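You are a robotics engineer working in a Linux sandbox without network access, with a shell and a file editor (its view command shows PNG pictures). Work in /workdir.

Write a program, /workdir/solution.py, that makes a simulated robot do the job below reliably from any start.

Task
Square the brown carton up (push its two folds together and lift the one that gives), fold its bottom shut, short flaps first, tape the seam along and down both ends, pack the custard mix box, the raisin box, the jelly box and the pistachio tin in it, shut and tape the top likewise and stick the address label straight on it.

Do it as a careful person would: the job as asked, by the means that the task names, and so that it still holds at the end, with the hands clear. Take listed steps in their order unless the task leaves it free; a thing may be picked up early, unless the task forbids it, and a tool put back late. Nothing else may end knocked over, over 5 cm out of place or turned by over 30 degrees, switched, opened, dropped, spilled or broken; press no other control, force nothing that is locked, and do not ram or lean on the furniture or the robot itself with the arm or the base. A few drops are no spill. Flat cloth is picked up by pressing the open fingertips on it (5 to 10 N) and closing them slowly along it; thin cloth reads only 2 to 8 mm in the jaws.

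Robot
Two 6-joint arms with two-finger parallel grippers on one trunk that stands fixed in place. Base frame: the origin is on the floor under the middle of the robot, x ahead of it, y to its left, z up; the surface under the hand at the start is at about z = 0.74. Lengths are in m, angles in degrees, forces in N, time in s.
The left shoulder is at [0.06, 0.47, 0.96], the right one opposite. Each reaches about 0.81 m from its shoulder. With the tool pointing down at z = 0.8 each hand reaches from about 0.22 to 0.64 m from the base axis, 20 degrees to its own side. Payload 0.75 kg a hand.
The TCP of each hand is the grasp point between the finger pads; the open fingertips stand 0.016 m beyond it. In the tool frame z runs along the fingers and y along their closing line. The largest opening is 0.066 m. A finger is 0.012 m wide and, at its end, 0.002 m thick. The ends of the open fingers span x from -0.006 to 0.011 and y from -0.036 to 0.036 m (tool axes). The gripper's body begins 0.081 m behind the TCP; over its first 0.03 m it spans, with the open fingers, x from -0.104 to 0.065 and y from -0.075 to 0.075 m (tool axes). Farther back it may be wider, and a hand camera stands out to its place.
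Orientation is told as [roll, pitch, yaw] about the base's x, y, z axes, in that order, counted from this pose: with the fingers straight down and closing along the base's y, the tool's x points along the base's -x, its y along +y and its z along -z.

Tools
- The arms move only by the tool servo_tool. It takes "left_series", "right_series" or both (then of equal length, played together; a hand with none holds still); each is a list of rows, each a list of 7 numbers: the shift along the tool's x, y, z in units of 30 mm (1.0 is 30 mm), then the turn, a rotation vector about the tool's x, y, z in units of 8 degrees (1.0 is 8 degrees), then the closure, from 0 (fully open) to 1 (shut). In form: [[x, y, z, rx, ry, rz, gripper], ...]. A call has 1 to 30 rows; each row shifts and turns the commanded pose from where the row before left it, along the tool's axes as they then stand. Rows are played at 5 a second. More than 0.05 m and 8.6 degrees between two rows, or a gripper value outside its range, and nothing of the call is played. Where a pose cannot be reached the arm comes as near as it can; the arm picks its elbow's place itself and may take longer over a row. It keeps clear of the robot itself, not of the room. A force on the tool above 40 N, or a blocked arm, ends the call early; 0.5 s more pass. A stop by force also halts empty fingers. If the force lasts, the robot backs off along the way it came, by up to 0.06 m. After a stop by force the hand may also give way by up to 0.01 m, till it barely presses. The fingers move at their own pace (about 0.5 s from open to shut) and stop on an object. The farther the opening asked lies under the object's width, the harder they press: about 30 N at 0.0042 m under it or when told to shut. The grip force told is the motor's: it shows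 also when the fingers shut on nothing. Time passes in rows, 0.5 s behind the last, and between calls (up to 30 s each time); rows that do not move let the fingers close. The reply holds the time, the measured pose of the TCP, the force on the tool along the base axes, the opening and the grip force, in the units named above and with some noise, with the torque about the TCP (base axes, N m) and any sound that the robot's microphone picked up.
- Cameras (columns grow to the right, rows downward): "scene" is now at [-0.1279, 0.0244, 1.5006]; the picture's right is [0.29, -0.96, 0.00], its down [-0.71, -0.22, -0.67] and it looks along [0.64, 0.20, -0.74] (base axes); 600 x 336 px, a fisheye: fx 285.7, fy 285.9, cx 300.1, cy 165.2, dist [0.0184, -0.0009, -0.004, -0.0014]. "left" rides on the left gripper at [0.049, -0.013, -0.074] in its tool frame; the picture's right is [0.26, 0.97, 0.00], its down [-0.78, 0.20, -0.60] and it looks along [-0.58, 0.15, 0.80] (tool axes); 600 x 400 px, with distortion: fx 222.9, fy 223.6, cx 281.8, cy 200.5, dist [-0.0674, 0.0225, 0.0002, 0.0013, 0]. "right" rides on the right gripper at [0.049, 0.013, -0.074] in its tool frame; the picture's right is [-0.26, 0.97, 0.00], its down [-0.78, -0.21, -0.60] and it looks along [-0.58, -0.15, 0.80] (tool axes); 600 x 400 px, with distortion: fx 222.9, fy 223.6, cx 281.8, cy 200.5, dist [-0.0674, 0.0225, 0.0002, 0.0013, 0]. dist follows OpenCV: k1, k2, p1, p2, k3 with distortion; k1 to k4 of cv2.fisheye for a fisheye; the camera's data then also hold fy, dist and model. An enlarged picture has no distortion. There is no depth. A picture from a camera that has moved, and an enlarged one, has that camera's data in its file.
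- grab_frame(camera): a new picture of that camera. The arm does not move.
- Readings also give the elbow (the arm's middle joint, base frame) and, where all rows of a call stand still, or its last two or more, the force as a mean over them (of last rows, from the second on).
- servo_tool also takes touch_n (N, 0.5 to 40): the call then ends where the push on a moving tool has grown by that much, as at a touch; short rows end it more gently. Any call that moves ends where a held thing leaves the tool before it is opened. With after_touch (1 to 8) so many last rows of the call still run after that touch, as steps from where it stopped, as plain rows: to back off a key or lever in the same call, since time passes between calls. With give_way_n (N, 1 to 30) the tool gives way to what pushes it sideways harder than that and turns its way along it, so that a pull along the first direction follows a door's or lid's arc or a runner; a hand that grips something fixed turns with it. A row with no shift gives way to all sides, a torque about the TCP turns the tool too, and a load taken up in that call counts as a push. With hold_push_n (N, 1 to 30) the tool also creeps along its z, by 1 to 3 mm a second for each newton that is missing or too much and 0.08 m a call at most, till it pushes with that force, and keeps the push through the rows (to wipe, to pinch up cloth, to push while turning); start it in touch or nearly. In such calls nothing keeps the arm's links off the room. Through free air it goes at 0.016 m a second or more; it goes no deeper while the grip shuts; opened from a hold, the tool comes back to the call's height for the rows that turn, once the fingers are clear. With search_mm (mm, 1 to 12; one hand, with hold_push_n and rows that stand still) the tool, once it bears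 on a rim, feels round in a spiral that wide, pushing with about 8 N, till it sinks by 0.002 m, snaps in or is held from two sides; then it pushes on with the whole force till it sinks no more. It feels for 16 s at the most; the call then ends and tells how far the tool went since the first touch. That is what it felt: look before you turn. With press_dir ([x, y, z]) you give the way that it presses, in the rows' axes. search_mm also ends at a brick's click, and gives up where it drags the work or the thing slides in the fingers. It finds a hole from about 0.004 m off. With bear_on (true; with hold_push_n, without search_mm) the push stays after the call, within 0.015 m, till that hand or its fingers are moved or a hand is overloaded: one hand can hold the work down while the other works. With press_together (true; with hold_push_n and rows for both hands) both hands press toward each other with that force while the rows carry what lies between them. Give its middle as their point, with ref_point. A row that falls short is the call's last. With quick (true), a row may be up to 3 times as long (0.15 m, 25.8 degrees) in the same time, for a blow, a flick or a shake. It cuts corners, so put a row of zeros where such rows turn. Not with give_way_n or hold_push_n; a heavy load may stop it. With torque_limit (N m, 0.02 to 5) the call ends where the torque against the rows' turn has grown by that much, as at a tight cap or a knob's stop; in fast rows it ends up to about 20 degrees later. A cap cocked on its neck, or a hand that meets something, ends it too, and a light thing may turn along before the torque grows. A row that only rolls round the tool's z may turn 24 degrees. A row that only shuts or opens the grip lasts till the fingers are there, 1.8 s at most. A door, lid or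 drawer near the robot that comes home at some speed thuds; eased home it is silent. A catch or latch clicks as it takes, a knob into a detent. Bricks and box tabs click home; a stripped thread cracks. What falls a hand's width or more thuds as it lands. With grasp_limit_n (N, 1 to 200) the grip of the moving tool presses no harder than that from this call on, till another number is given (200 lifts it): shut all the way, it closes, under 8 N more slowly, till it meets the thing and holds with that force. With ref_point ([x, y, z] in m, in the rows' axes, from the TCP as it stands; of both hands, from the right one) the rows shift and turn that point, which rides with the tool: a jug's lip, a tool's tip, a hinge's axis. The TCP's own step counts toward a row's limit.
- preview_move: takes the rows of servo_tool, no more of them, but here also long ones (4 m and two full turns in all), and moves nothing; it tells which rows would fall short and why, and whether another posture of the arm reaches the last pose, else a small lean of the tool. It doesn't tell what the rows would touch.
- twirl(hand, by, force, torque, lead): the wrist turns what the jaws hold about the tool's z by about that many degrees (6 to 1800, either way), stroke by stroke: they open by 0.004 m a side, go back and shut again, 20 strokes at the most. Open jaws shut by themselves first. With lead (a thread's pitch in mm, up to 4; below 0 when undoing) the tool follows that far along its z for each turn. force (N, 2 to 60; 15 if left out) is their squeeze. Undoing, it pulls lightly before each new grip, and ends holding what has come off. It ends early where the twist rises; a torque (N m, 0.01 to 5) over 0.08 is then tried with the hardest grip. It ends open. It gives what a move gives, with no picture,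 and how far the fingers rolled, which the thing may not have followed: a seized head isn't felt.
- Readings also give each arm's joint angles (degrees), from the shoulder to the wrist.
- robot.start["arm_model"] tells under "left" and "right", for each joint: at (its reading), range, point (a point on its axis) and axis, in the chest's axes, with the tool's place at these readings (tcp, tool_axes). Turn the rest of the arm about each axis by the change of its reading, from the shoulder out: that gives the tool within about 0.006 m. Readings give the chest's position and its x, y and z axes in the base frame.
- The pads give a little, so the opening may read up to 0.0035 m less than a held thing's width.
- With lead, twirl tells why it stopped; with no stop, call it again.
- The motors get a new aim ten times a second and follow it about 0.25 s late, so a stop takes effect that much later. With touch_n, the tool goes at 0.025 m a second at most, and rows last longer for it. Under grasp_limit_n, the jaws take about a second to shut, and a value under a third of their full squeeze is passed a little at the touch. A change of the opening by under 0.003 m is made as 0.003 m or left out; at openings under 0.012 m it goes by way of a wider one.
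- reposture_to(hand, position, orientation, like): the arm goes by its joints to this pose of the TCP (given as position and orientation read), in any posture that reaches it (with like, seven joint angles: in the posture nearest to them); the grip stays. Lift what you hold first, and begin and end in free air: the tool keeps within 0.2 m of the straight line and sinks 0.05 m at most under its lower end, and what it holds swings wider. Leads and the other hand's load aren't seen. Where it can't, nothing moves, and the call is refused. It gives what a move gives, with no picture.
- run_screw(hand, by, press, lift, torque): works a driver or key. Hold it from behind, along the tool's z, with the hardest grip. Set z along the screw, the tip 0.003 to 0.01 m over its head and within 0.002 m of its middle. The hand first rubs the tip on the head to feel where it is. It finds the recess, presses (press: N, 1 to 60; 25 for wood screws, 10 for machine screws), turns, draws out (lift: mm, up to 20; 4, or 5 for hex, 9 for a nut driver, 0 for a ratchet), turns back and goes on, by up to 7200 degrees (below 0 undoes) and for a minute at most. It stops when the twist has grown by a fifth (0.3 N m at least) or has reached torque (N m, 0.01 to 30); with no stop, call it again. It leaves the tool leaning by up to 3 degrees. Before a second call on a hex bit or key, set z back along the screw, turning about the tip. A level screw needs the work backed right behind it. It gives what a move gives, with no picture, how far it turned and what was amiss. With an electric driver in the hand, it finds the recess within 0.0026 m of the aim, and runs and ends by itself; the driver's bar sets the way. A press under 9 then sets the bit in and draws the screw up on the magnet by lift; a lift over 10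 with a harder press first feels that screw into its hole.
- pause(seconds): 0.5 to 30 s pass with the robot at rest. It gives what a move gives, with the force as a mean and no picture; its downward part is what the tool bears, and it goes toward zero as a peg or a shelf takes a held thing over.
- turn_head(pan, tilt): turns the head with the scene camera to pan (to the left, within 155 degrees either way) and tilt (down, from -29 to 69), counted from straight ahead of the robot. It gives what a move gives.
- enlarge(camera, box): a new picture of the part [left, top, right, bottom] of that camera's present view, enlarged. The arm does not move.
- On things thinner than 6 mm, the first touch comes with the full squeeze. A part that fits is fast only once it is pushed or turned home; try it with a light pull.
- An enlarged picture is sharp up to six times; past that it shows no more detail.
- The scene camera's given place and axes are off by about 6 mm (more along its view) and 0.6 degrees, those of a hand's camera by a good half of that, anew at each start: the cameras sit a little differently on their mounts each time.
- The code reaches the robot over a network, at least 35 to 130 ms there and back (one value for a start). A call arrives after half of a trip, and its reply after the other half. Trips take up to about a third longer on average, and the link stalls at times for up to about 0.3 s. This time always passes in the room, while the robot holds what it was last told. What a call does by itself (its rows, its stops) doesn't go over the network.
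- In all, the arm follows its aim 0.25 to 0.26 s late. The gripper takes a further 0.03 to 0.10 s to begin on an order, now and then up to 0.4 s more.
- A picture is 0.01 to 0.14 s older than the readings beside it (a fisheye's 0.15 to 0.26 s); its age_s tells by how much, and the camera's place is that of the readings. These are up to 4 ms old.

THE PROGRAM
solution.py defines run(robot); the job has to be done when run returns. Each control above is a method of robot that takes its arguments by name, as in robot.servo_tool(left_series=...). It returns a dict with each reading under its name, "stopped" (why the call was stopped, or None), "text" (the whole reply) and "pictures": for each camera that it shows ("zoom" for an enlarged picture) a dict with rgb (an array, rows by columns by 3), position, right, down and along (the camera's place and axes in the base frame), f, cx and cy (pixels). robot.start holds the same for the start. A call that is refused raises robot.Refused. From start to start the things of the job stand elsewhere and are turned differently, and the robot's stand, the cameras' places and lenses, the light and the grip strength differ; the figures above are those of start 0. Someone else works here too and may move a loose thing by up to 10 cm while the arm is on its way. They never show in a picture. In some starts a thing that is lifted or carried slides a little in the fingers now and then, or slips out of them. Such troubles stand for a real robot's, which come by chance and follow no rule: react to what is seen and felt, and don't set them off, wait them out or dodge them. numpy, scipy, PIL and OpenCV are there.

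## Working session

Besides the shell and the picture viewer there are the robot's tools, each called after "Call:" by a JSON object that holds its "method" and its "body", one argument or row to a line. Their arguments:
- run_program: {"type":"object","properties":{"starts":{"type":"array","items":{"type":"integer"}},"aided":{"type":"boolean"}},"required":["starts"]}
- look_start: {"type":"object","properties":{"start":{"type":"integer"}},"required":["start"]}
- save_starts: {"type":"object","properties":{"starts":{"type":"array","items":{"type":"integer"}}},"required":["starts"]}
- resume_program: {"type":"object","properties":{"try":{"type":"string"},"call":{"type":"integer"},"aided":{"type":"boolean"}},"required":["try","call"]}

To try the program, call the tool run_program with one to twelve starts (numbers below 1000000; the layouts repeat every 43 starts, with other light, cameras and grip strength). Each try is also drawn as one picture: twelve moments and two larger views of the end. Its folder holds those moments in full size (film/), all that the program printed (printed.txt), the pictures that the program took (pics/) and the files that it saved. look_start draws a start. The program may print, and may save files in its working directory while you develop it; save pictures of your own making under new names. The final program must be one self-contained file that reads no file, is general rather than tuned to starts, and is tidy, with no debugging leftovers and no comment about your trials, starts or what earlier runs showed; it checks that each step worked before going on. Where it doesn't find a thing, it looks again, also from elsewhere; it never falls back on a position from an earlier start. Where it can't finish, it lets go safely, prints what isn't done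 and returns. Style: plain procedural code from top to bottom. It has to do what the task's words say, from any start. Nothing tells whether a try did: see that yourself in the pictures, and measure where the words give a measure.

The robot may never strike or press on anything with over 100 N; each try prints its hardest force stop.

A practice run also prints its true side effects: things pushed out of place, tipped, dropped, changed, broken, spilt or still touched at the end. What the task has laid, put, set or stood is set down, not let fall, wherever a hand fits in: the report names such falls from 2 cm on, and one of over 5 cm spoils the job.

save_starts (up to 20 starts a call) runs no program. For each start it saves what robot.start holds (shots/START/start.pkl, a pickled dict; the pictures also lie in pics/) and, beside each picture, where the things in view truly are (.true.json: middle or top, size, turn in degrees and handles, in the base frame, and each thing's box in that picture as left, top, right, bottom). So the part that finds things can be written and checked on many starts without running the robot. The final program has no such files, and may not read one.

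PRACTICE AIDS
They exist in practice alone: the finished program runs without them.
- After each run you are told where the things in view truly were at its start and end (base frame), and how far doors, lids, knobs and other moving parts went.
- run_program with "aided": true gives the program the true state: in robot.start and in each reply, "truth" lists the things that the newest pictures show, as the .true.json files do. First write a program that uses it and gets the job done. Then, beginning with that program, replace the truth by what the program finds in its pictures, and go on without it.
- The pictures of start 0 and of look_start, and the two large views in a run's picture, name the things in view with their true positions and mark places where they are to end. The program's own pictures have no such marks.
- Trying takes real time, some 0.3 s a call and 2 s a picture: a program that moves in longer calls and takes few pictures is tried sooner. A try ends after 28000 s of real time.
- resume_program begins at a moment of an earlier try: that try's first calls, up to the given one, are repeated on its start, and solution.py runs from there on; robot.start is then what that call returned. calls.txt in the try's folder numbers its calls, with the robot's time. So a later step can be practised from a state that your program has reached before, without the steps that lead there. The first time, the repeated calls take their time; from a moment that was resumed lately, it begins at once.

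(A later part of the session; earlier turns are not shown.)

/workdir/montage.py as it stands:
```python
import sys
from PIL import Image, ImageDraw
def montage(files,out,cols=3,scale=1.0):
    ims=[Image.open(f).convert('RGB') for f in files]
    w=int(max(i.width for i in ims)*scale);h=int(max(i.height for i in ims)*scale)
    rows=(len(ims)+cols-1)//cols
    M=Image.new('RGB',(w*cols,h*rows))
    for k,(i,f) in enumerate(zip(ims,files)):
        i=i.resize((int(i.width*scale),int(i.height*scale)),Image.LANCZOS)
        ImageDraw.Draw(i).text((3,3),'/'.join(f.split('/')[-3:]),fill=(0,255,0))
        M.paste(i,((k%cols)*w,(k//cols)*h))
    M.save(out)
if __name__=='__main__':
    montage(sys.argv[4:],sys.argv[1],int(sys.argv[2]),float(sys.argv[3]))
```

View /workdir/v/m.png

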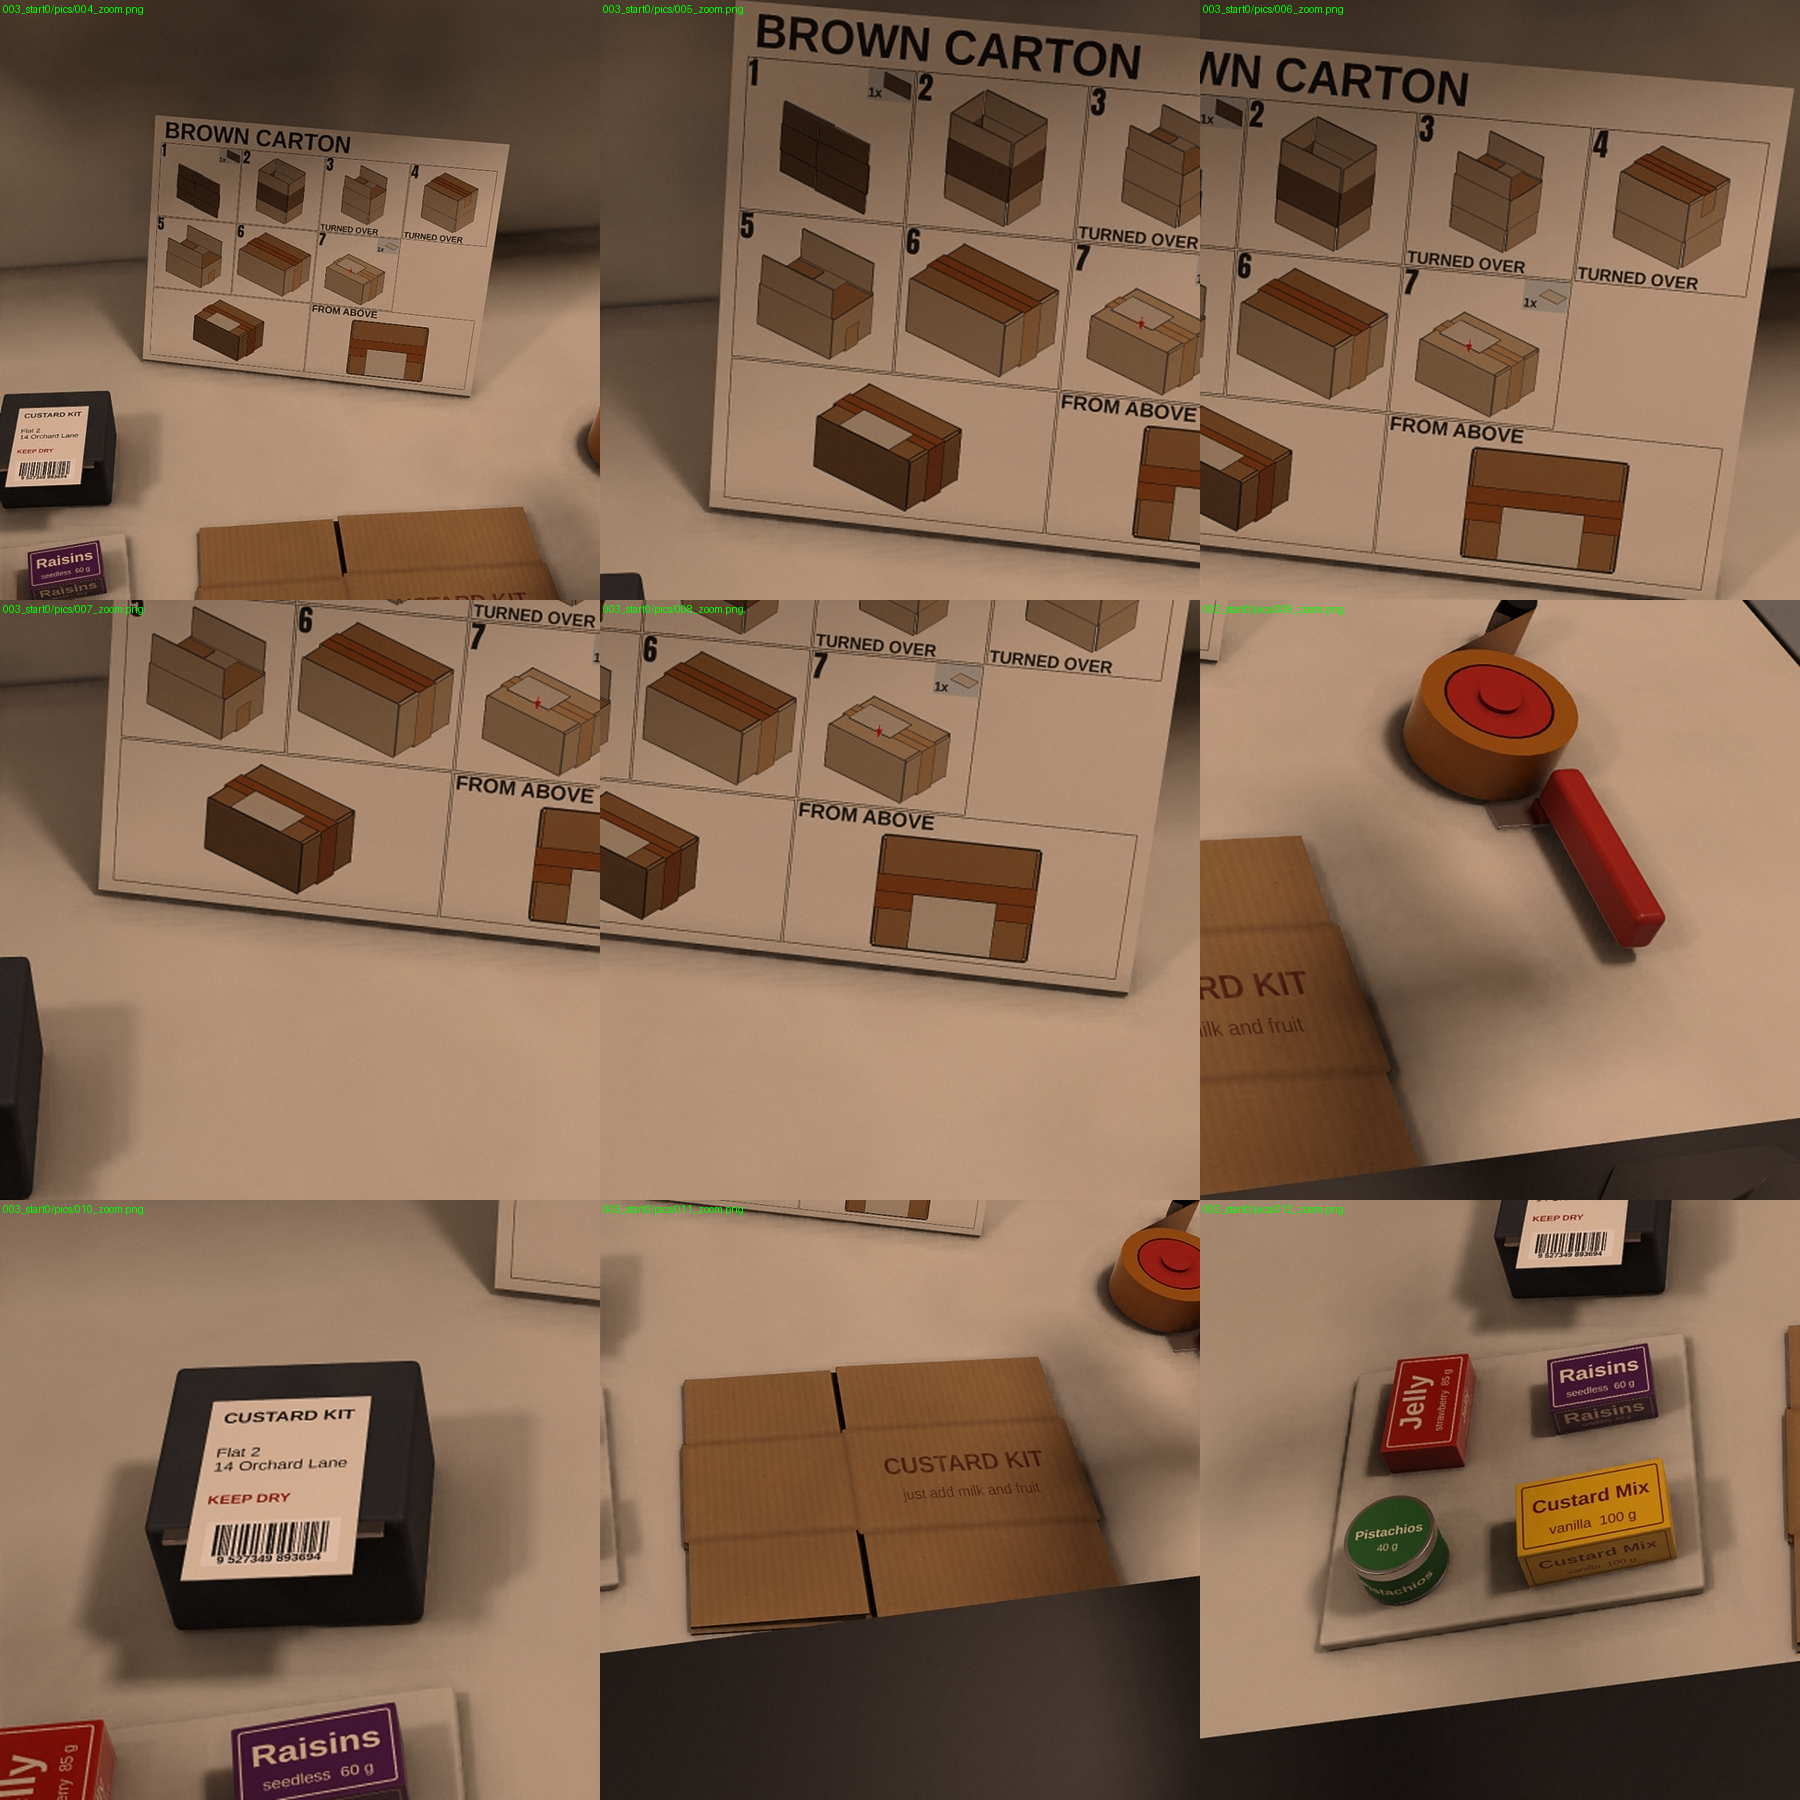

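```bash
cd /workdir; grep "^\[{'name'" runs/003_start0/printed.txt | sed 's/}, {/},\n{/g' | tail -n +7; grep -v "^\[{'name'" runs/003_start0/printed.txt | sed -n 20,50p | cut -c1-200
```

```text
{'name': 'red tape gun', 'centre': [0.491, -0.56, 0.769], 'size': [0.307, 0.125, 0.058], 'yaw': -3.0, 'tilt': 0, 'foot_top_z': [0.74, 0.798], 'handles': [[0.397, -0.573, 0.769]]},
{'name': 'brown carton back wall', 'centre': [0.336, -0.279, 0.751], 'moves': 'turns', 'axis': [-1.0, 0.07, 0.0], 'pivot': [0.328, -0.383, 0.749], 'now': 178.0, 'shut_open': [90.0, 0.0]},
{'name': 'brown carton back top flap', 'centre': [0.427, -0.285, 0.751], 'handles': [[0.456, -0.287, 0.751]], 'moves': 'turns', 'axis': [0.07, 1.0, 0.0], 'pivot': [0.389, -0.282, 0.751], 'now': 0.0, 'shut_open': [90.0, 0.0]}]
chest position: [0.0001, -0.0, 0.9601]
chest axes: [[1.0, 0.0, 0.0], [0.0, 1.0, 0.0], [0.0, 0.0, 1.0]]
head pan, tilt: [17.1, 47.9]
dict_keys(['stopped', 'text', 'time_s', 'left_position', 'left_orientation', 'left_force', 'left_torque', 'left_finger_gap', 'left_finger_force', 'left_joint angles', 'left_elbow', 'right_position', '
time_s: 4.9
left_position: [0.3008, 0.4993, 1.0493]
left_orientation: [-0.3, -0.2, -0.2]
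left_force: [4.8, -0.1, 2.0]
left_torque: [-0.02, -0.08, 0.02]
left_finger_gap: 0.0661
left_finger_force: 0.0
left_joint angles: [-7.2, -22.1, 0.0, 114.2, 0.4, 87.7, -7.4]
left_elbow: [0.0031, 0.463, 1.2601]
right_position: [0.3502, -0.5493, 1.0949]
right_orientation: [1.0, 0.0, -0.1]
right_force: [-4.0, 1.1, -3.3]
right_torque: [-0.05, -0.09, -0.01]
right_finger_gap: 0.0661
right_finger_force: 0.0
right_joint angles: [-15.9, -10.6, 0.0, 95.0, 0.9, 95.9, -15.8]
right_elbow: [0.0631, -0.471, 1.2659]
chest position: [0.0001, -0.0, 0.9601]
chest axes: [[1.0, 0.0, 0.0], [0.0, 1.0, 0.0], [0.0, 0.0, 1.0]]
head pan, tilt: [-7.9, 45.0]
dict_keys([])
taken
3.10 times; it has an f, cx and cy of its own {'position': array([-0.1223, -0.0118,  1.5049]), 'right': array([-0.1378, -0.9905,  0.    ]), 'down': array([-0.6999,  0.0974, -0.7076]), 'along': array([
6.44 times; it has an f, cx and cy of its own {'position': array([-0.1223, -0.0118,  1.5049]), 'right': array([-0.1378, -0.9905,  0.    ]), 'down': array([-0.6999,  0.0974, -0.7076]), 'along': array([
6.34 times; it has an f, cx and cy of its own {'position': array([-0.1223, -0.0118,  1.5049]), 'right': array([-0.1378, -0.9905,  0.    ]), 'down': array([-0.6999,  0.0974, -0.7076]), 'along': array([
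6.55 times; it has an f, cx and cy of its own {'position': array([-0.1223, -0.0118,  1.5049]), 'right': array([-0.1378, -0.9905,  0.    ]), 'down': array([-0.6999,  0.0974, -0.7076]), 'along': array([
6.46 times; it has an f, cx and cy of its own {'position': array([-0.1223, -0.0118,  1.5049]), 'right': array([-0.1378, -0.9905,  0.    ]), 'down': array([-0.6999,  0.0974, -0.7076]), 'along': array([
```

View /workdir/runs/003_start0/film.png

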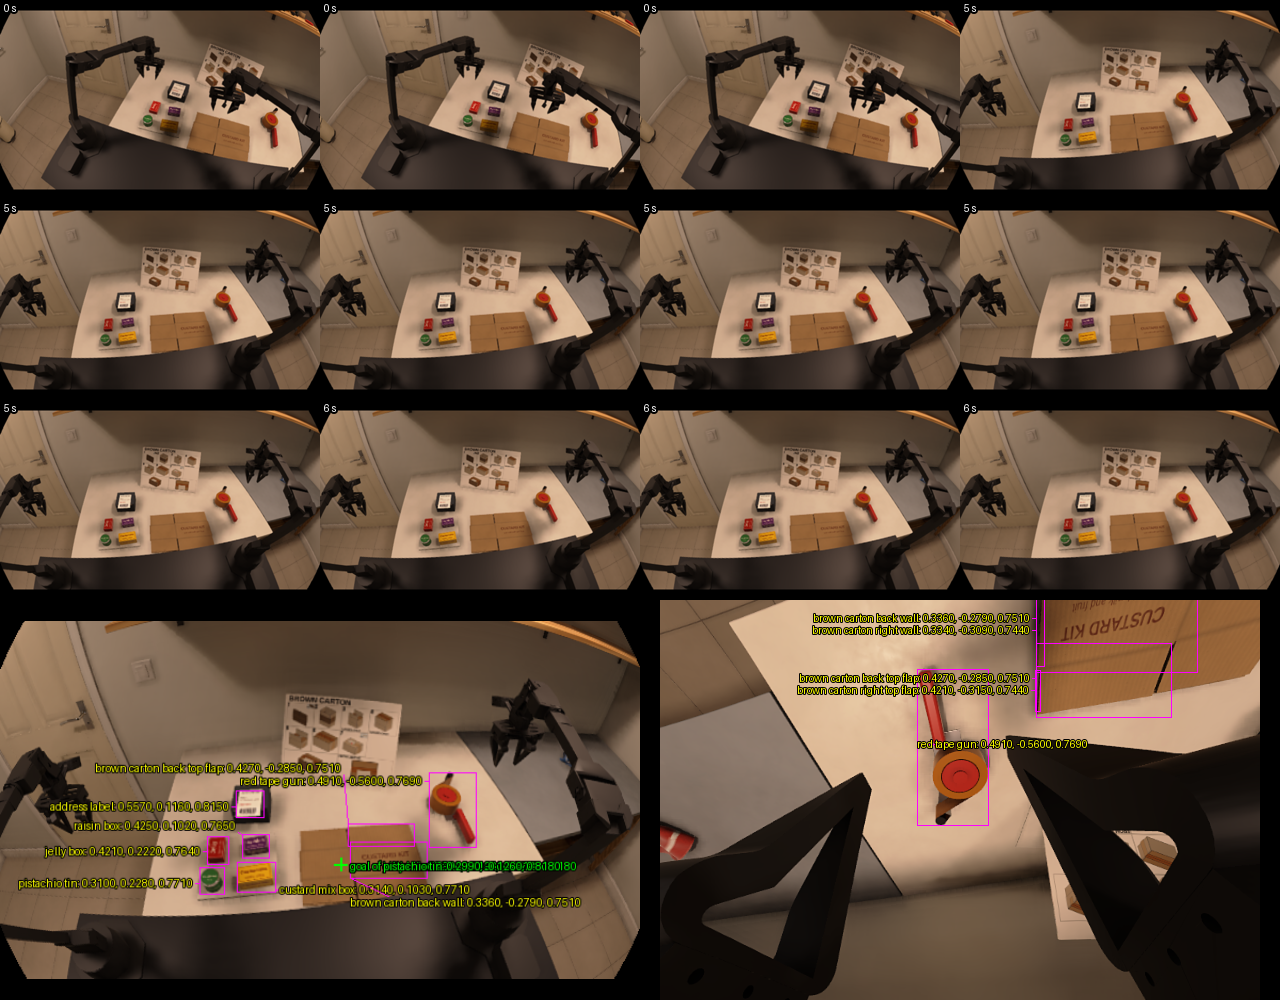

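```bash
cd /workdir; python3 montage.py v/m1.png 3 1 shots/{12..19}/pics/000_scene.png
python3 - <<'E'
import json,glob,pickle
for s in range(20):
    T={}
    for c in ['scene','left','right']:
        for t in json.load(open(f'/workdir/shots/{s}/pics/000_{c}.true.json'))['things']: T[t['name']]=t
    d=pickle.load(open(f'/workdir/shots/{s}/start.pkl','rb'))
    g=T.get('red tape gun',{})
    print(s, g.get('centre'),g.get('yaw'),g.get('size'),g.get('handles'), d['left_position'],d['right_position'],d['chest position'], d['left_elbow'][2], d['arm_model']['left']['point'][1])
E
```

```text
0 None None None None [0.4532, 0.2563, 0.9779] [0.3303, -0.1224, 0.9925] [0.0001, -0.0, 0.9601] 1.2241 [0.06, 0.47, 0.0]
1 None None None None [0.3637, 0.204, 1.0288] [0.2785, -0.0759, 1.0425] [0.0001, -0.0001, 0.96] 1.246 [0.06, 0.47, 0.0]
2 None None None None [0.4011, 0.5854, 0.9373] [0.3445, -0.3825, 1.0761] [0.0, -0.0002, 0.9601] 1.2528 [0.06, 0.47, 0.0]
3 None None None None [0.3705, 0.1918, 1.0236] [0.3273, -0.1307, 1.0353] [0.0, -0.0001, 0.9599] 1.241 [0.06, 0.47, 0.0]
4 None None None None [0.3306, 0.1226, 1.0484] [0.3325, -0.117, 0.9897] [0.0001, 0.0001, 0.9599] 1.23 [0.06, 0.47, 0.0]
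5 None None None None [0.3151, 0.1603, 1.0609] [0.3743, -0.1835, 1.0081] [-0.0002, -0.0001, 0.9598] 1.247 [0.06, 0.47, 0.0]
6 None None None None [0.3066, 0.1769, 1.059] [0.2855, -0.045, 1.0753] [-0.0001, 0.0, 0.9599] 1.2529 [0.06, 0.47, 0.0]
7 None None None None [0.3307, 0.1232, 0.9913] [0.323, -0.1407, 1.0139] [-0.0002, -0.0001, 0.9601] 1.229 [0.06, 0.47, 0.0]
8 None None None None [0.3839, 0.3372, 1.0526] [0.2782, -0.0747, 1.0719] [-0.0, -0.0001, 0.9599] 1.261 [0.06, 0.47, 0.0]
9 None None None None [0.2617, 0.1237, 1.0784] [0.3269, -0.1328, 1.0164] [0.0001, 0.0001, 0.9602] 1.247 [0.06, 0.47, 0.0]
10 None None None None [0.4195, 0.264, 1.008] [0.2824, -0.0573, 1.0497] [0.0, -0.0001, 0.9599] 1.2422 [0.06, 0.47, 0.0]
11 None None None None [0.2674, 0.1105, 1.0732] [0.3683, -0.1945, 1.0156] [0.0, -0.0001, 0.9598] 1.241 [0.06, 0.47, 0.0]
12 None None None None [0.3434, 0.2378, 1.0465] [0.2827, -0.0568, 0.9496] [0.0, 0.0001, 0.96] 1.2579 [0.06, 0.47, 0.0]
13 None None None None [0.4578, 0.3443, 0.9867] [0.2785, -0.0733, 1.0353] [-0.0, -0.0002, 0.9599] 1.2391 [0.06, 0.47, 0.0]
14 None None None None [0.388, 0.2657, 1.02] [0.349, -0.0468, 0.9796] [-0.0, -0.0, 0.9601] 1.2522 [0.06, 0.47, 0.0]
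15 None None None None [0.2819, 0.0594, 1.0556] [0.3809, -0.1684, 0.98] [0.0001, 0.0, 0.9599] 1.212 [0.06, 0.47, 0.0]
16 None None None None [0.3011, 0.1855, 1.0749] [0.3463, -0.0667, 0.9954] [-0.0, 0.0002, 0.96] 1.2559 [0.06, 0.47, 0.0]
17 None None None None [0.3682, 0.2693, 0.9817] [0.3492, -0.0498, 1.0154] [-0.0001, -0.0001, 0.9599] 1.2549 [0.06, 0.47, 0.0]
18 None None None None [0.4124, 0.3612, 1.0482] [0.2877, -0.0247, 1.0422] [-0.0001, 0.0001, 0.9601] 1.2571 [0.06, 0.47, 0.0]
19 None None None None [0.3424, 0.2397, 1.0663] [0.2859, -0.0316, 0.9497] [-0.0, 0.0, 0.9601] 1.258 [0.06, 0.47, 0.0]
```

View /workdir/v/m1.png

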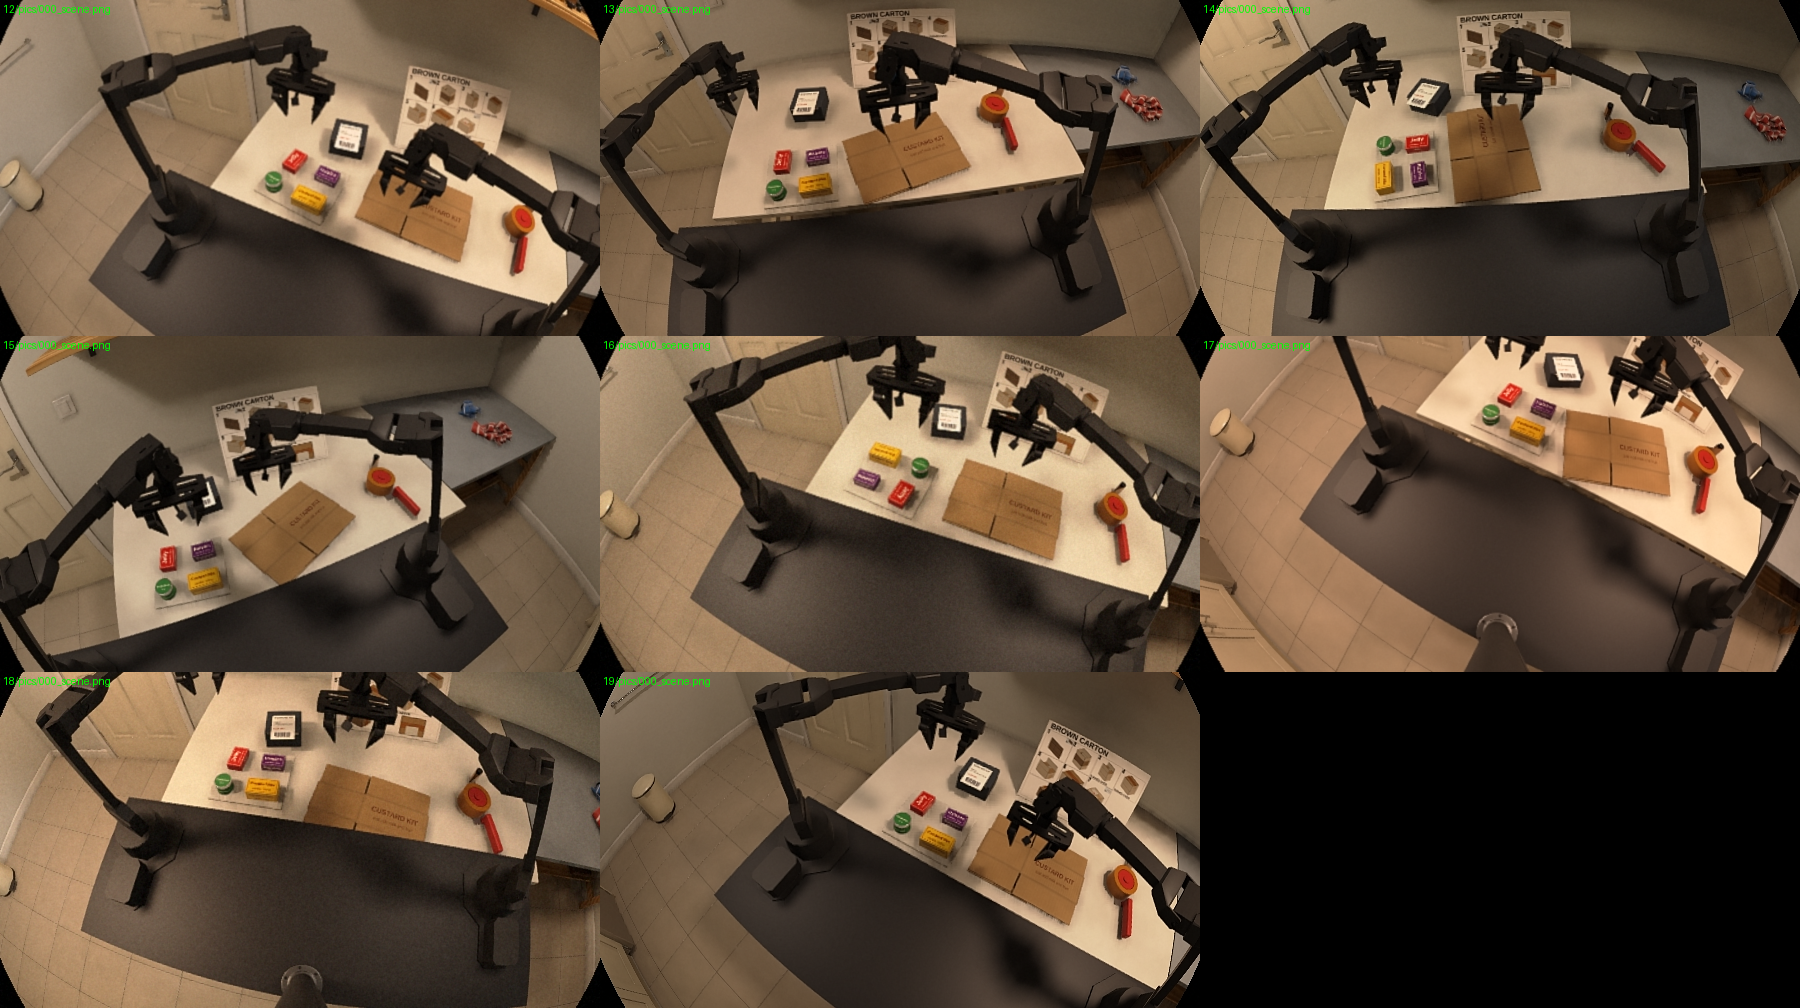

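```bash
cd /workdir; cat > lib.py <<'E'
import numpy as np, cv2, pickle
from scipy.spatial.transform import Rotation as Rot
np.set_printoptions(precision=4, suppress=True, linewidth=200)
R0=np.diag([-1.,1,-1])
X,Y,Z=np.eye(3)
def A(*a): return np.array(a,float)
def unit(v): v=np.asarray(v,float); return v/np.linalg.norm(v)
def rot(axis,deg): return Rot.from_rotvec(unit(axis)*np.radians(deg)).as_matrix()
def ori(o): return Rot.from_euler('xyz',o,degrees=True).as_matrix()@R0
def euler(R): return Rot.from_matrix(R@R0).as_euler('xyz',degrees=True)
def frame(z,x=None,y=None):
    z=unit(z)
    if x is not None:
        x=unit(np.asarray(x,float)-z*(z@x)); y=np.cross(z,x)
    else:
        y=unit(np.asarray(y,float)-z*(z@y)); x=np.cross(y,z)
    return np.column_stack([x,y,z])
SH={'left':A(.06,.47,.96),'right':A(.06,-.47,.96)}
SG={'left':-1,'right':1}
def ik(h,p,R,flip=False):
    w=p-.1997*R[:,2]-SH[h]
    q1=np.arctan2(w[1],w[0]); r=np.hypot(w[0],w[1]); d=np.hypot(r,w[2])
    a,b=.3059,.3
    if d>a+b: return None
    t=np.arctan2(r,w[2])-np.arccos(np.clip((a*a+d*d-b*b)/(2*a*d),-1,1))
    e=A(a*np.sin(t),a*np.cos(t)); f=A(r,w[2])-e
    pit=np.arctan2(-f[1],f[0])
    q2=np.degrees(t)-11.31; q4=np.degrees(pit)+90-q2
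    F=rot(Z,np.degrees(q1))@rot(Y,np.degrees(pit))
    M=F.T@R@rot(Y,-90)@rot(X,180)@np.eye(3)
    M=F.T@R@(rot(Y,90).T@R0).T
    q5,q6,q7=Rot.from_matrix(M).as_euler('XYX',degrees=True)
    if flip: q5,q6,q7=(q5%360)-180,-q6,(q7%360)-180
    s=SG[h]
    return A(s*np.degrees(q1),q2,q4,s*q5,q6,s*q7)
class S: pass
G=S(); G.cmd={}; G.grip={'left':0.,'right':0.}; G.r=None; G.robot=None; G.n=0
def pose(h): return np.array(G.r[h+'_position']),ori(G.r[h+'_orientation'])
def note(r):
    G.n+=1
    if 'left_position' in r: G.r=r
    if 'truth' in r: G.truth={t['name']:t for t in r['truth']}
    return r
def begin(robot):
    G.robot=robot; note(robot.start); G.n=0
    for h in SH: G.cmd[h]=pose(h)
def interp(a,b,n):
    rv=Rot.from_matrix(a[1].T@b[1]).as_rotvec()
    return [(a[0]+(b[0]-a[0])*i/n,a[1]@Rot.from_rotvec(rv*i/n).as_matrix()) for i in range(1,n+1)]
def nsteps(a,b,v,w):
    return max(1,int(np.ceil(max(np.linalg.norm(b[0]-a[0])/v,np.degrees(Rot.from_matrix(a[1].T@b[1]).magnitude())/w)-1e-6)))
def rows(h,path,g):
    p,R=G.cmd[h]; out=[]
    for k,(p1,R1) in enumerate(path):
        out.append([float(x) for x in list(R.T@(p1-p)/.03)+list(np.degrees(Rot.from_matrix(R.T@R1).as_rotvec())/8)+[g[k] if np.ndim(g) else g]])
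        p,R=p1,R1
    return out
def play(paths,**kw):
    n=len(next(iter(paths.values())))
    for i in range(0,n,30):
        a={h+'_series':rows(h,P[i:i+30],G.grip[h]) for h,P in paths.items()}
        r=note(G.robot.servo_tool(**a,**kw))
        for h,P in paths.items(): G.cmd[h]=P[i:i+30][-1]
        if r['stopped']:
            print('STOP',G.n,r['stopped'])
            for h in paths: G.cmd[h]=pose(h)
            break
    return r
def go(left=None,right=None,v=.03,w=7,hold=0,**kw):
    T={h:t for h,t in (('left',left),('right',right)) if t is not None}
    T={h:(t if isinstance(t,list) else [t]) for h,t in T.items()}
    P={h:[] for h in T}; cur={h:G.cmd[h] for h in T}
    for k in range(max(len(t) for t in T.values())):
        tg={h:t[min(k,len(t)-1)] for h,t in T.items()}
        tg={h:(np.array(t[0],float),t[1]) for h,t in tg.items()}
        n=max(nsteps(cur[h],tg[h],v,w) for h in T)
        for h in T: P[h]+=interp(cur[h],tg[h],n); cur[h]=tg[h]
    for h in T: P[h]+=[cur[h]]*hold
    return play(P,**kw)
def grip(h,g,**kw):
    G.grip[h]=g
    return play({h:[G.cmd[h]]},**kw)
def show(tag=''):
    s=f'[{G.n}] t={G.r["time_s"]} {tag}'
    for h in SH:
        p,R=pose(h); c=G.cmd[h]
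        s+=f'\n   {h[0]} p={p} e={np.round((p-c[0])*1000,1)} er={np.round(np.degrees(Rot.from_matrix(R@c[1].T).as_rotvec()),1)} F={G.r[h+"_force"]} gap={G.r[h+"_finger_gap"]} ff={G.r[h+"_finger_force"]} q={[round(x) for x in np.delete(G.r[h+"_joint angles"],2)]}'
    print(s)
def snap(cam='scene'):
    return note(G.robot.grab_frame(camera=cam))['pictures'][cam]
def project(pic,P):
    d=np.atleast_2d(P)-pic['position']
    x,y,z=d@pic['right'],d@pic['down'],d@pic['along']
    m=pic.get('model'); k=pic.get('dist')
    if m=='fisheye':
        r=np.hypot(x,y)+1e-12;th=np.arctan2(r,z)
        td=th*(1+k[0]*th**2+k[1]*th**4+k[2]*th**6+k[3]*th**8); a,b=td*x/r,td*y/r
    else:
        a,b=x/z,y/z
        if m=='radial':
            r2=a*a+b*b; s=1+k[0]*r2+k[1]*r2**2+k[4]*r2**3
            a,b=a*s+2*k[2]*a*b+k[3]*(r2+2*a*a),b*s+k[2]*(r2+2*b*b)+2*k[3]*a*b
    o=np.column_stack([pic['cx']+pic['f']*a,pic['cy']+pic.get('fy',pic['f'])*b])
    return o if np.ndim(P)>1 else o[0]
def ray(pic,uv):
    u=np.atleast_2d(np.array(uv,float))
    m=pic.get('model'); K=A([pic['f'],0,pic['cx']],[0,pic.get('fy',pic['f']),pic['cy']],[0,0,1])
    if m=='fisheye': n=cv2.fisheye.undistortPoints(u[:,None],K,np.array(pic['dist'],float))[:,0]
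    elif m=='radial': n=cv2.undistortPoints(u[:,None],K,np.array(pic['dist'],float))[:,0]
    else: n=(u-[pic['cx'],pic['cy']])/pic['f']
    d=n[:,:1]*pic['right']+n[:,1:]*pic['down']+np.array(pic['along'])
    d/=np.linalg.norm(d,axis=1)[:,None]
    return d if np.ndim(uv)>1 else d[0]
def on_z(pic,uv,z):
    d=ray(pic,uv); return pic['position']+d*((z-pic['position'][2])/d[...,2])[...,None]
def zoom(pic,c,w,cam='scene'):
    u,v=project(pic,np.array(c,float)); H,W=pic['rgb'].shape[:2]
    u=np.clip(u,w,W-w); v=np.clip(v,w,H-w)
    return note(G.robot.enlarge(camera=cam,box=[int(u-w),int(v-w),int(u+w),int(v+w)]))['pictures']['zoom']
def head(pan,tilt): return note(G.robot.turn_head(pan=pan,tilt=tilt))
CAMP={'left':A(.049,-.013,-.074),'right':A(.049,.013,-.074)}
def tr(*names):
    for n,t in G.truth.items():
        if not names or any(x in n for x in names):
            print('   T',n,{k:v for k,v in t.items() if k in('centre','top','yaw','tilt','now','pivot','axis','handles')})
E
cat > b.sh <<'E'
#!/bin/bash
cat lib.py "$@" > solution.py; python3 -c "import ast;ast.parse(open('solution.py').read())"
E
chmod +x b.sh
python3 - <<'E'
import sys; sys.path.insert(0,'/workdir')
from lib import *
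for s in (0,2):
    d=pickle.load(open(f'/workdir/shots/{s}/start.pkl','rb'))
    for h in SH: print(ik(h,np.array(d[h+'_position']),ori(d[h+'_orientation'])),d[h+'_joint angles'])
E
cat > e1.py <<'E'
def look(h,target,zdir,xdir,dist):
    R=frame(zdir,x=xdir)
    along=R@unit([-.58,.15 if h=='left' else -.15,.8]); along=R@unit([-.25,0,.97]) if 0 else along
    up=R@unit([-.80,.1 if h=='left' else -.1,.55])
    p=np.array(target)-up*dist-R@CAMP[h]
    print('ik',ik(h,p,R))
    return p,R
def run(robot):
    begin(robot)
    go(left=(A(.3,.4,1.05),R0),right=(A(.40,-.50,1.0),R0)); show()
    for i in range(3):
        go(right=G.cmd['right']); show('still')
    head(-15,55)
    p=snap()
    zoom(p,[.40,-.5,1.05],60)
    c=A(.49,-.56,.77)
    go(right=look('right',c,[0,0,-1],[-1,0,0],.0) if 0 else (A(.47,-.56,.93),R0)); show()
    p=snap('right'); zoom(p,c+A(.1,0,0),100,'right')
    go(right=(A(.60,-.56,.88),R0)); show()
    p=snap('right'); zoom(p,c+A(.11,0,0),100,'right')
    go(right=(A(.58,-.44,.83),rot(Z,-80)@R0)); show()
    p=snap('right'); zoom(p,c+A(.11,0,0),100,'right')
    go(right=[(A(.58,-.44,.93),rot(Z,-80)@R0),(A(.58,-.66,.93),rot(Z,80)@R0),(A(.58,-.66,.83),rot(Z,80)@R0)]); show()
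    p=snap('right'); zoom(p,c+A(.11,0,0),100,'right')
    p=snap(); zoom(p,c+A(.1,0,0),30)
    go(right=[(A(.55,-.66,.95),rot(Z,80)@R0),(A(.3,-.1,1.1),rot(Z,80)@R0)]); show()
    p=snap(); zoom(p,[.3,-.1,1.17],80)
    go(right=[(A(.3,-.1,1.1),R0)]); show()
    p=snap(); zoom(p,[.3,-.1,1.17],80)
E
./b.sh e1.py
```

```text
[28.5497 19.0095 79.9048 -0.0591 82.0273 28.4549] [28.6, 19.1, 0.0, 79.8, -0.1, 82.1, 28.4]
[52.1131 17.1545 79.8812  0.039  83.8854 51.805 ] [52.1, 17.2, 0.0, 79.8, 0.0, 83.9, 51.8]
[-18.6892   5.5748 107.1288  -0.0045  68.8776 -18.581 ] [-18.6, 5.7, 0.0, 107.0, 0.0, 69.0, -18.5]
[ 17.1691 -11.2873  99.3988  -0.1096  92.5503  17.1633] [17.1, -11.2, 0.0, 99.3, -0.1, 92.6, 17.0]
```

Call:
{"method": "run_program", "body": {
  "starts": [0],
  "aided": true
}}

```text
start 0: the program ran to its end; ended at 30 s after 28 calls; force stops 0; side effects: none; picture: runs/004_start0/film.png
truly, at the start (base frame, m): custard mix box middle [0.314, 0.103, 0.771], turned -85.0 degrees; brown carton inside top [0.299, -0.126, 0.818], turned -94.0 degrees; raisin box middle [0.425, 0.102, 0.765], turned -85.0 degrees; jelly box middle [0.421, 0.222, 0.764], turned -1.0 degrees; pistachio tin middle [0.31, 0.228, 0.771], turned -88.0 degrees; address label middle [0.557, 0.116, 0.815], turned -94.0 degrees; brown carton left wall middle [0.348, -0.099, 0.748], turned to 2.0 degrees (shut 90.0, open 0.0); brown carton left bottom flap middle [0.26, -0.093, 0.748], turned to 0.0 degrees (shut 90.0, open 0.0); brown carton front bottom flap middle [0.255, -0.123, 0.742], turned to 0.0 degrees (shut 90.0, open 0.0); brown carton left top flap middle [0.435, -0.105, 0.748], turned to 0.0 degrees (shut 90.0, open 0.0); goods board middle [0.373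, 0.16, 0.745], turned -88.0 degrees; brown carton front top flap middle [0.437, -0.135, 0.742], turned to 0.0 degrees (shut 90.0, open 0.0); label feeder middle [0.583, 0.114, 0.777], turned -94.0 degrees; brown carton back wall middle [0.336, -0.279, 0.751], turned to 178.0 degrees (shut 90.0, open 0.0); brown carton back bottom flap middle [0.244, -0.272, 0.751], turned to 0.0 degrees (shut 90.0, open 0.0); brown carton back top flap middle [0.427, -0.285, 0.751], turned to 0.0 degrees (shut 90.0, open 0.0)
truly, at the end (base frame, m): custard mix box middle [0.314, 0.103, 0.771], turned -85.0 degrees; brown carton inside top [0.299, -0.126, 0.818], turned -94.0 degrees; raisin box middle [0.425, 0.102, 0.765], turned -85.0 degrees; jelly box middle [0.421, 0.222, 0.764], turned -1.0 degrees; pistachio tin middle [0.31, 0.228, 0.771], turned -88.0 degrees; address label middle [0.557, 0.116, 0.815], turned -94.0 degrees; brown carton left bottom flap middle [0.26, -0.093, 0.748], turned to 0.0 degrees (shut 90.0, open 0.0); brown carton left wall middle [0.348, -0.099, 0.748], turned to 2.0 degrees (shut 90.0, open 0.0); brown carton front bottom flap middle [0.255, -0.123, 0.742], turned to 0.0 degrees (shut 90.0, open 0.0); brown carton left top flap middle [0.435, -0.105, 0.748], turned to 0.0 degrees (shut 90.0, open 0.0); brown carton front top flap middle [0.437, -0.135, 0.742], turned to 0.0 degrees (shut 90.0, open 0.0); brown carton back bottom flap middle [0.244, -0.272, 0.751], turned to 0.0 degrees (shut 90.0, open 0.0); brown carton back wall middle [0.336, -0.279, 0.751], turned to 178.0 degrees (shut 90.0, open 0.0); goods board middle [0.373, 0.16, 0.745], turned -88.0 degrees; brown carton back top flap middle [0.427, -0.285, 0.751], turned to 0.0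 degrees (shut 90.0, open 0.0)
truly, parts that move: brown carton left wall turns from 90 (shut) to 0 (open) degrees: 2 at the start, 2 to 2 on the way, 2 at the end; brown carton left bottom flap turns from 90 (shut) to 0 (open) degrees: 0 at the start, 0 to 0 on the way, 0 at the end; brown carton front bottom flap turns from 90 (shut) to 0 (open) degrees: 0 at the start, 0 to 0 on the way, 0 at the end; brown carton left top flap turns from 90 (shut) to 0 (open) degrees: 0 at the start, 0 to 0 on the way, 0 at the end; brown carton front top flap turns from 90 (shut) to 0 (open) degrees: 0 at the start, 0 to 0 on the way, 0 at the end; brown carton back wall turns from 90 (shut) to 0 (open) degrees: 178 at the start, 178 to 178 on the way, 178 at the end; brown carton back bottom flap turns from 90 (shut) to 0 (open) degrees: 0 at the start, 0 to 0 on the way, 0 at the end; brown carton back top flap turns from 90 (shut) to 0 (open) degrees: 0 at the start, 0 to 0 on the way, 0 at the end
0.5] er=[-0.2 -0.4 -0.2] F=[4.7, -1.6, 2.1] gap=0.0661 ff=0.1 q=[16, -20, 113, 0, 87, 16]
   r p=[ 0.3953 -0.4977  0.9985] e=[-4.7  2.3 -1.5] er=[0.6 0.2 0.1] F=[-3.2, 0.5, -1.5] gap=0.0661 ff=0.0 q=[-5, -3, 105, 1, 78, -5]
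[3] t=4.7 still
   l p=[0.302  0.3988 1.0505] e=[ 2.  -1.2  0.5] er=[-0.2 -0.4 -0.2] F=[2.7, -0.3, 0.2] gap=0.0661 ff=0.1 q=[16, -20, 113, 0, 87, 16]
   r p=[ 0.3954 -0.4977  0.9986] e=[-4.6  2.3 -1.4] er=[0.6 0.1 0.1] F=[-3.3, 0.6, -1.9] gap=0.0661 ff=0.0 q=[-5, -3, 105, 1, 78, -5]
[4] t=5.5 still
   l p=[0.3019 0.3989 1.0504] e=[ 1.9 -1.1  0.4] er=[-0.2 -0.4 -0.2] F=[3.5, -0.9, 0.9] gap=0.0661 ff=0.1 q=[16, -20, 113, 0, 87, 16]
   r p=[ 0.3958 -0.4977  0.9988] e=[-4.2  2.3 -1.2] er=[0.6 0.1 0.1] F=[-4.0, -0.2, -1.5] gap=0.0661 ff=0.0 q=[-5, -3, 105, 1, 78, -5]
[8] t=8.4 
   l p=[0.3016 0.3989 1.0501] e=[ 1.6 -1.1  0.1] er=[-0.2 -0.3 -0.2] F=[3.2, -1.1, 0.2] gap=0.0661 ff=0.0 q=[16, -20, 113, 0, 87, 16]
   r p=[ 0.4666 -0.556   0.9274] e=[-3.4  4.  -2.6] er=[ 0.8  0.5 -0. ] F=[-3.6, -0.2, -0.9] gap=0.0661 ff=0.1 q=[-12, 16, 95, 1, 70, -13]
[11] t=10.2 
   l p=[0.3014 0.399  1.0501] e=[ 1.4 -1.   0.1] er=[-0.2 -0.3 -0.2] F=[2.4, -0.7, 0.8] gap=0.0661 ff=0.0 q=[16, -20, 113, 0, 87, 16]
   r p=[ 0.5995 -0.5585  0.8779] e=[-0.5  1.5 -2.1] er=[ 0.8  0.3 -0. ] F=[-7.9, 1.1, -1.2] gap=0.0661 ff=0.1 q=[-10, 45, 56, 1, 80, -10]
[14] t=13.2 
   l p=[0.3011 0.3991 1.05  ] e=[ 1.1 -0.9  0. ] er=[-0.2 -0.2 -0.1] F=[2.7, -1.0, -0.3] gap=0.0661 ff=0.0 q=[16, -20, 113, 0, 88, 16]
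   r p=[ 0.5765 -0.4386  0.8189] e=[ -3.5   1.4 -11.1] er=[0.9 1.3 0. ] F=[6.2, -0.2, -1.7] gap=0.0661 ff=0.1 q=[3, 43, 71, 1, 67, 83]
[18] t=20.7 
   l p=[0.3006 0.3993 1.0501] e=[ 0.6 -0.7  0.1] er=[-0.2 -0.2 -0.1] F=[2.2, -0.4, 0.3] gap=0.0661 ff=0.1 q=[16, -21, 113, 0, 88, 16]
   r p=[ 0.5799 -0.6566  0.8306] e=[-0.1  3.4  0.6] er=[ 0.9  0.  -0.2] F=[0.0, -0.3, 2.7] gap=0.0661 ff=0.1 q=[-20, 49, 57, 1, 74, -100]
[23] t=26.9 
   l p=[0.3003 0.3994 1.0502] e=[ 0.3 -0.6  0.2] er=[-0.2 -0.2 -0.1] F=[1.9, 0.1, 0.6] gap=0.0661 ff=0.1 q=[16, -21, 113, 0, 88, 16]
   r p=[ 0.3002 -0.1032  1.0984] e=[ 0.2 -3.2 -1.6] er=[ 0.2 -0.2  0.3] F=[-3.8, -4.2, -3.0] gap=0.0661 ff=0.2 q=[57, 17, 59, 0, 103, -24]
[26] t=30.0 
   l p=[0.3002 0.3994 1.0503] e=[ 0.2 -0.6  0.3] er=[-0.2 -0.2 -0.1] F=[1.4, -0.8, 0.4] gap=0.0661 ff=0.1 q=[16, -21, 113, 0, 88, 16]
   r p=[ 0.2991 -0.1011  1.1009] e=[-0.9 -1.1  0.9] er=[-0.1 -0.2  0.2] F=[-2.0, -3.4, -1.9] gap=0.0661 ff=0.1 q=[57, 18, 58, 0, 104, 57]
```

```bash
cd /workdir; ls runs/004_start0/pics/*.png | tr '\n' ' '; python3 montage.py v/m.png 3 1 runs/004_start0/pics/*zoom.png runs/004_start0/pics/012_right.png
```

```text
runs/004_start0/pics/000_left.png runs/004_start0/pics/000_right.png runs/004_start0/pics/000_scene.png runs/004_start0/pics/007_scene.png runs/004_start0/pics/008_zoom.png runs/004_start0/pics/010_right.png runs/004_start0/pics/011_zoom.png runs/004_start0/pics/013_right.png runs/004_start0/pics/014_zoom.png runs/004_start0/pics/017_right.png runs/004_start0/pics/018_zoom.png runs/004_start0/pics/022_right.png runs/004_start0/pics/023_zoom.png runs/004_start0/pics/024_scene.png runs/004_start0/pics/025_zoom.png runs/004_start0/pics/028_scene.png runs/004_start0/pics/029_zoom.png runs/004_start0/pics/031_scene.png runs/004_start0/pics/032_zoom.png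 Traceback (most recent call last):
  File "/workdir/montage.py", line 14, in <module>
    montage(sys.argv[4:],sys.argv[1],int(sys.argv[2]),float(sys.argv[3]))
    ~~~~~~~^^^^^^^^^^^^^^^^^^^^^^^^^^^^^^^^^^^^^^^^^^^^^^^^^^^^^^^^^^^^^^
  File "/workdir/montage.py", line 4, in montage
    ims=[Image.open(f).convert('RGB') for f in files]
         ~~~~~~~~~~^^^
    fp = builtins.open(filename, "rb")
FileNotFoundError: [Errno 2] No such file or directory: 'runs/004_start0/pics/012_right.png'
```

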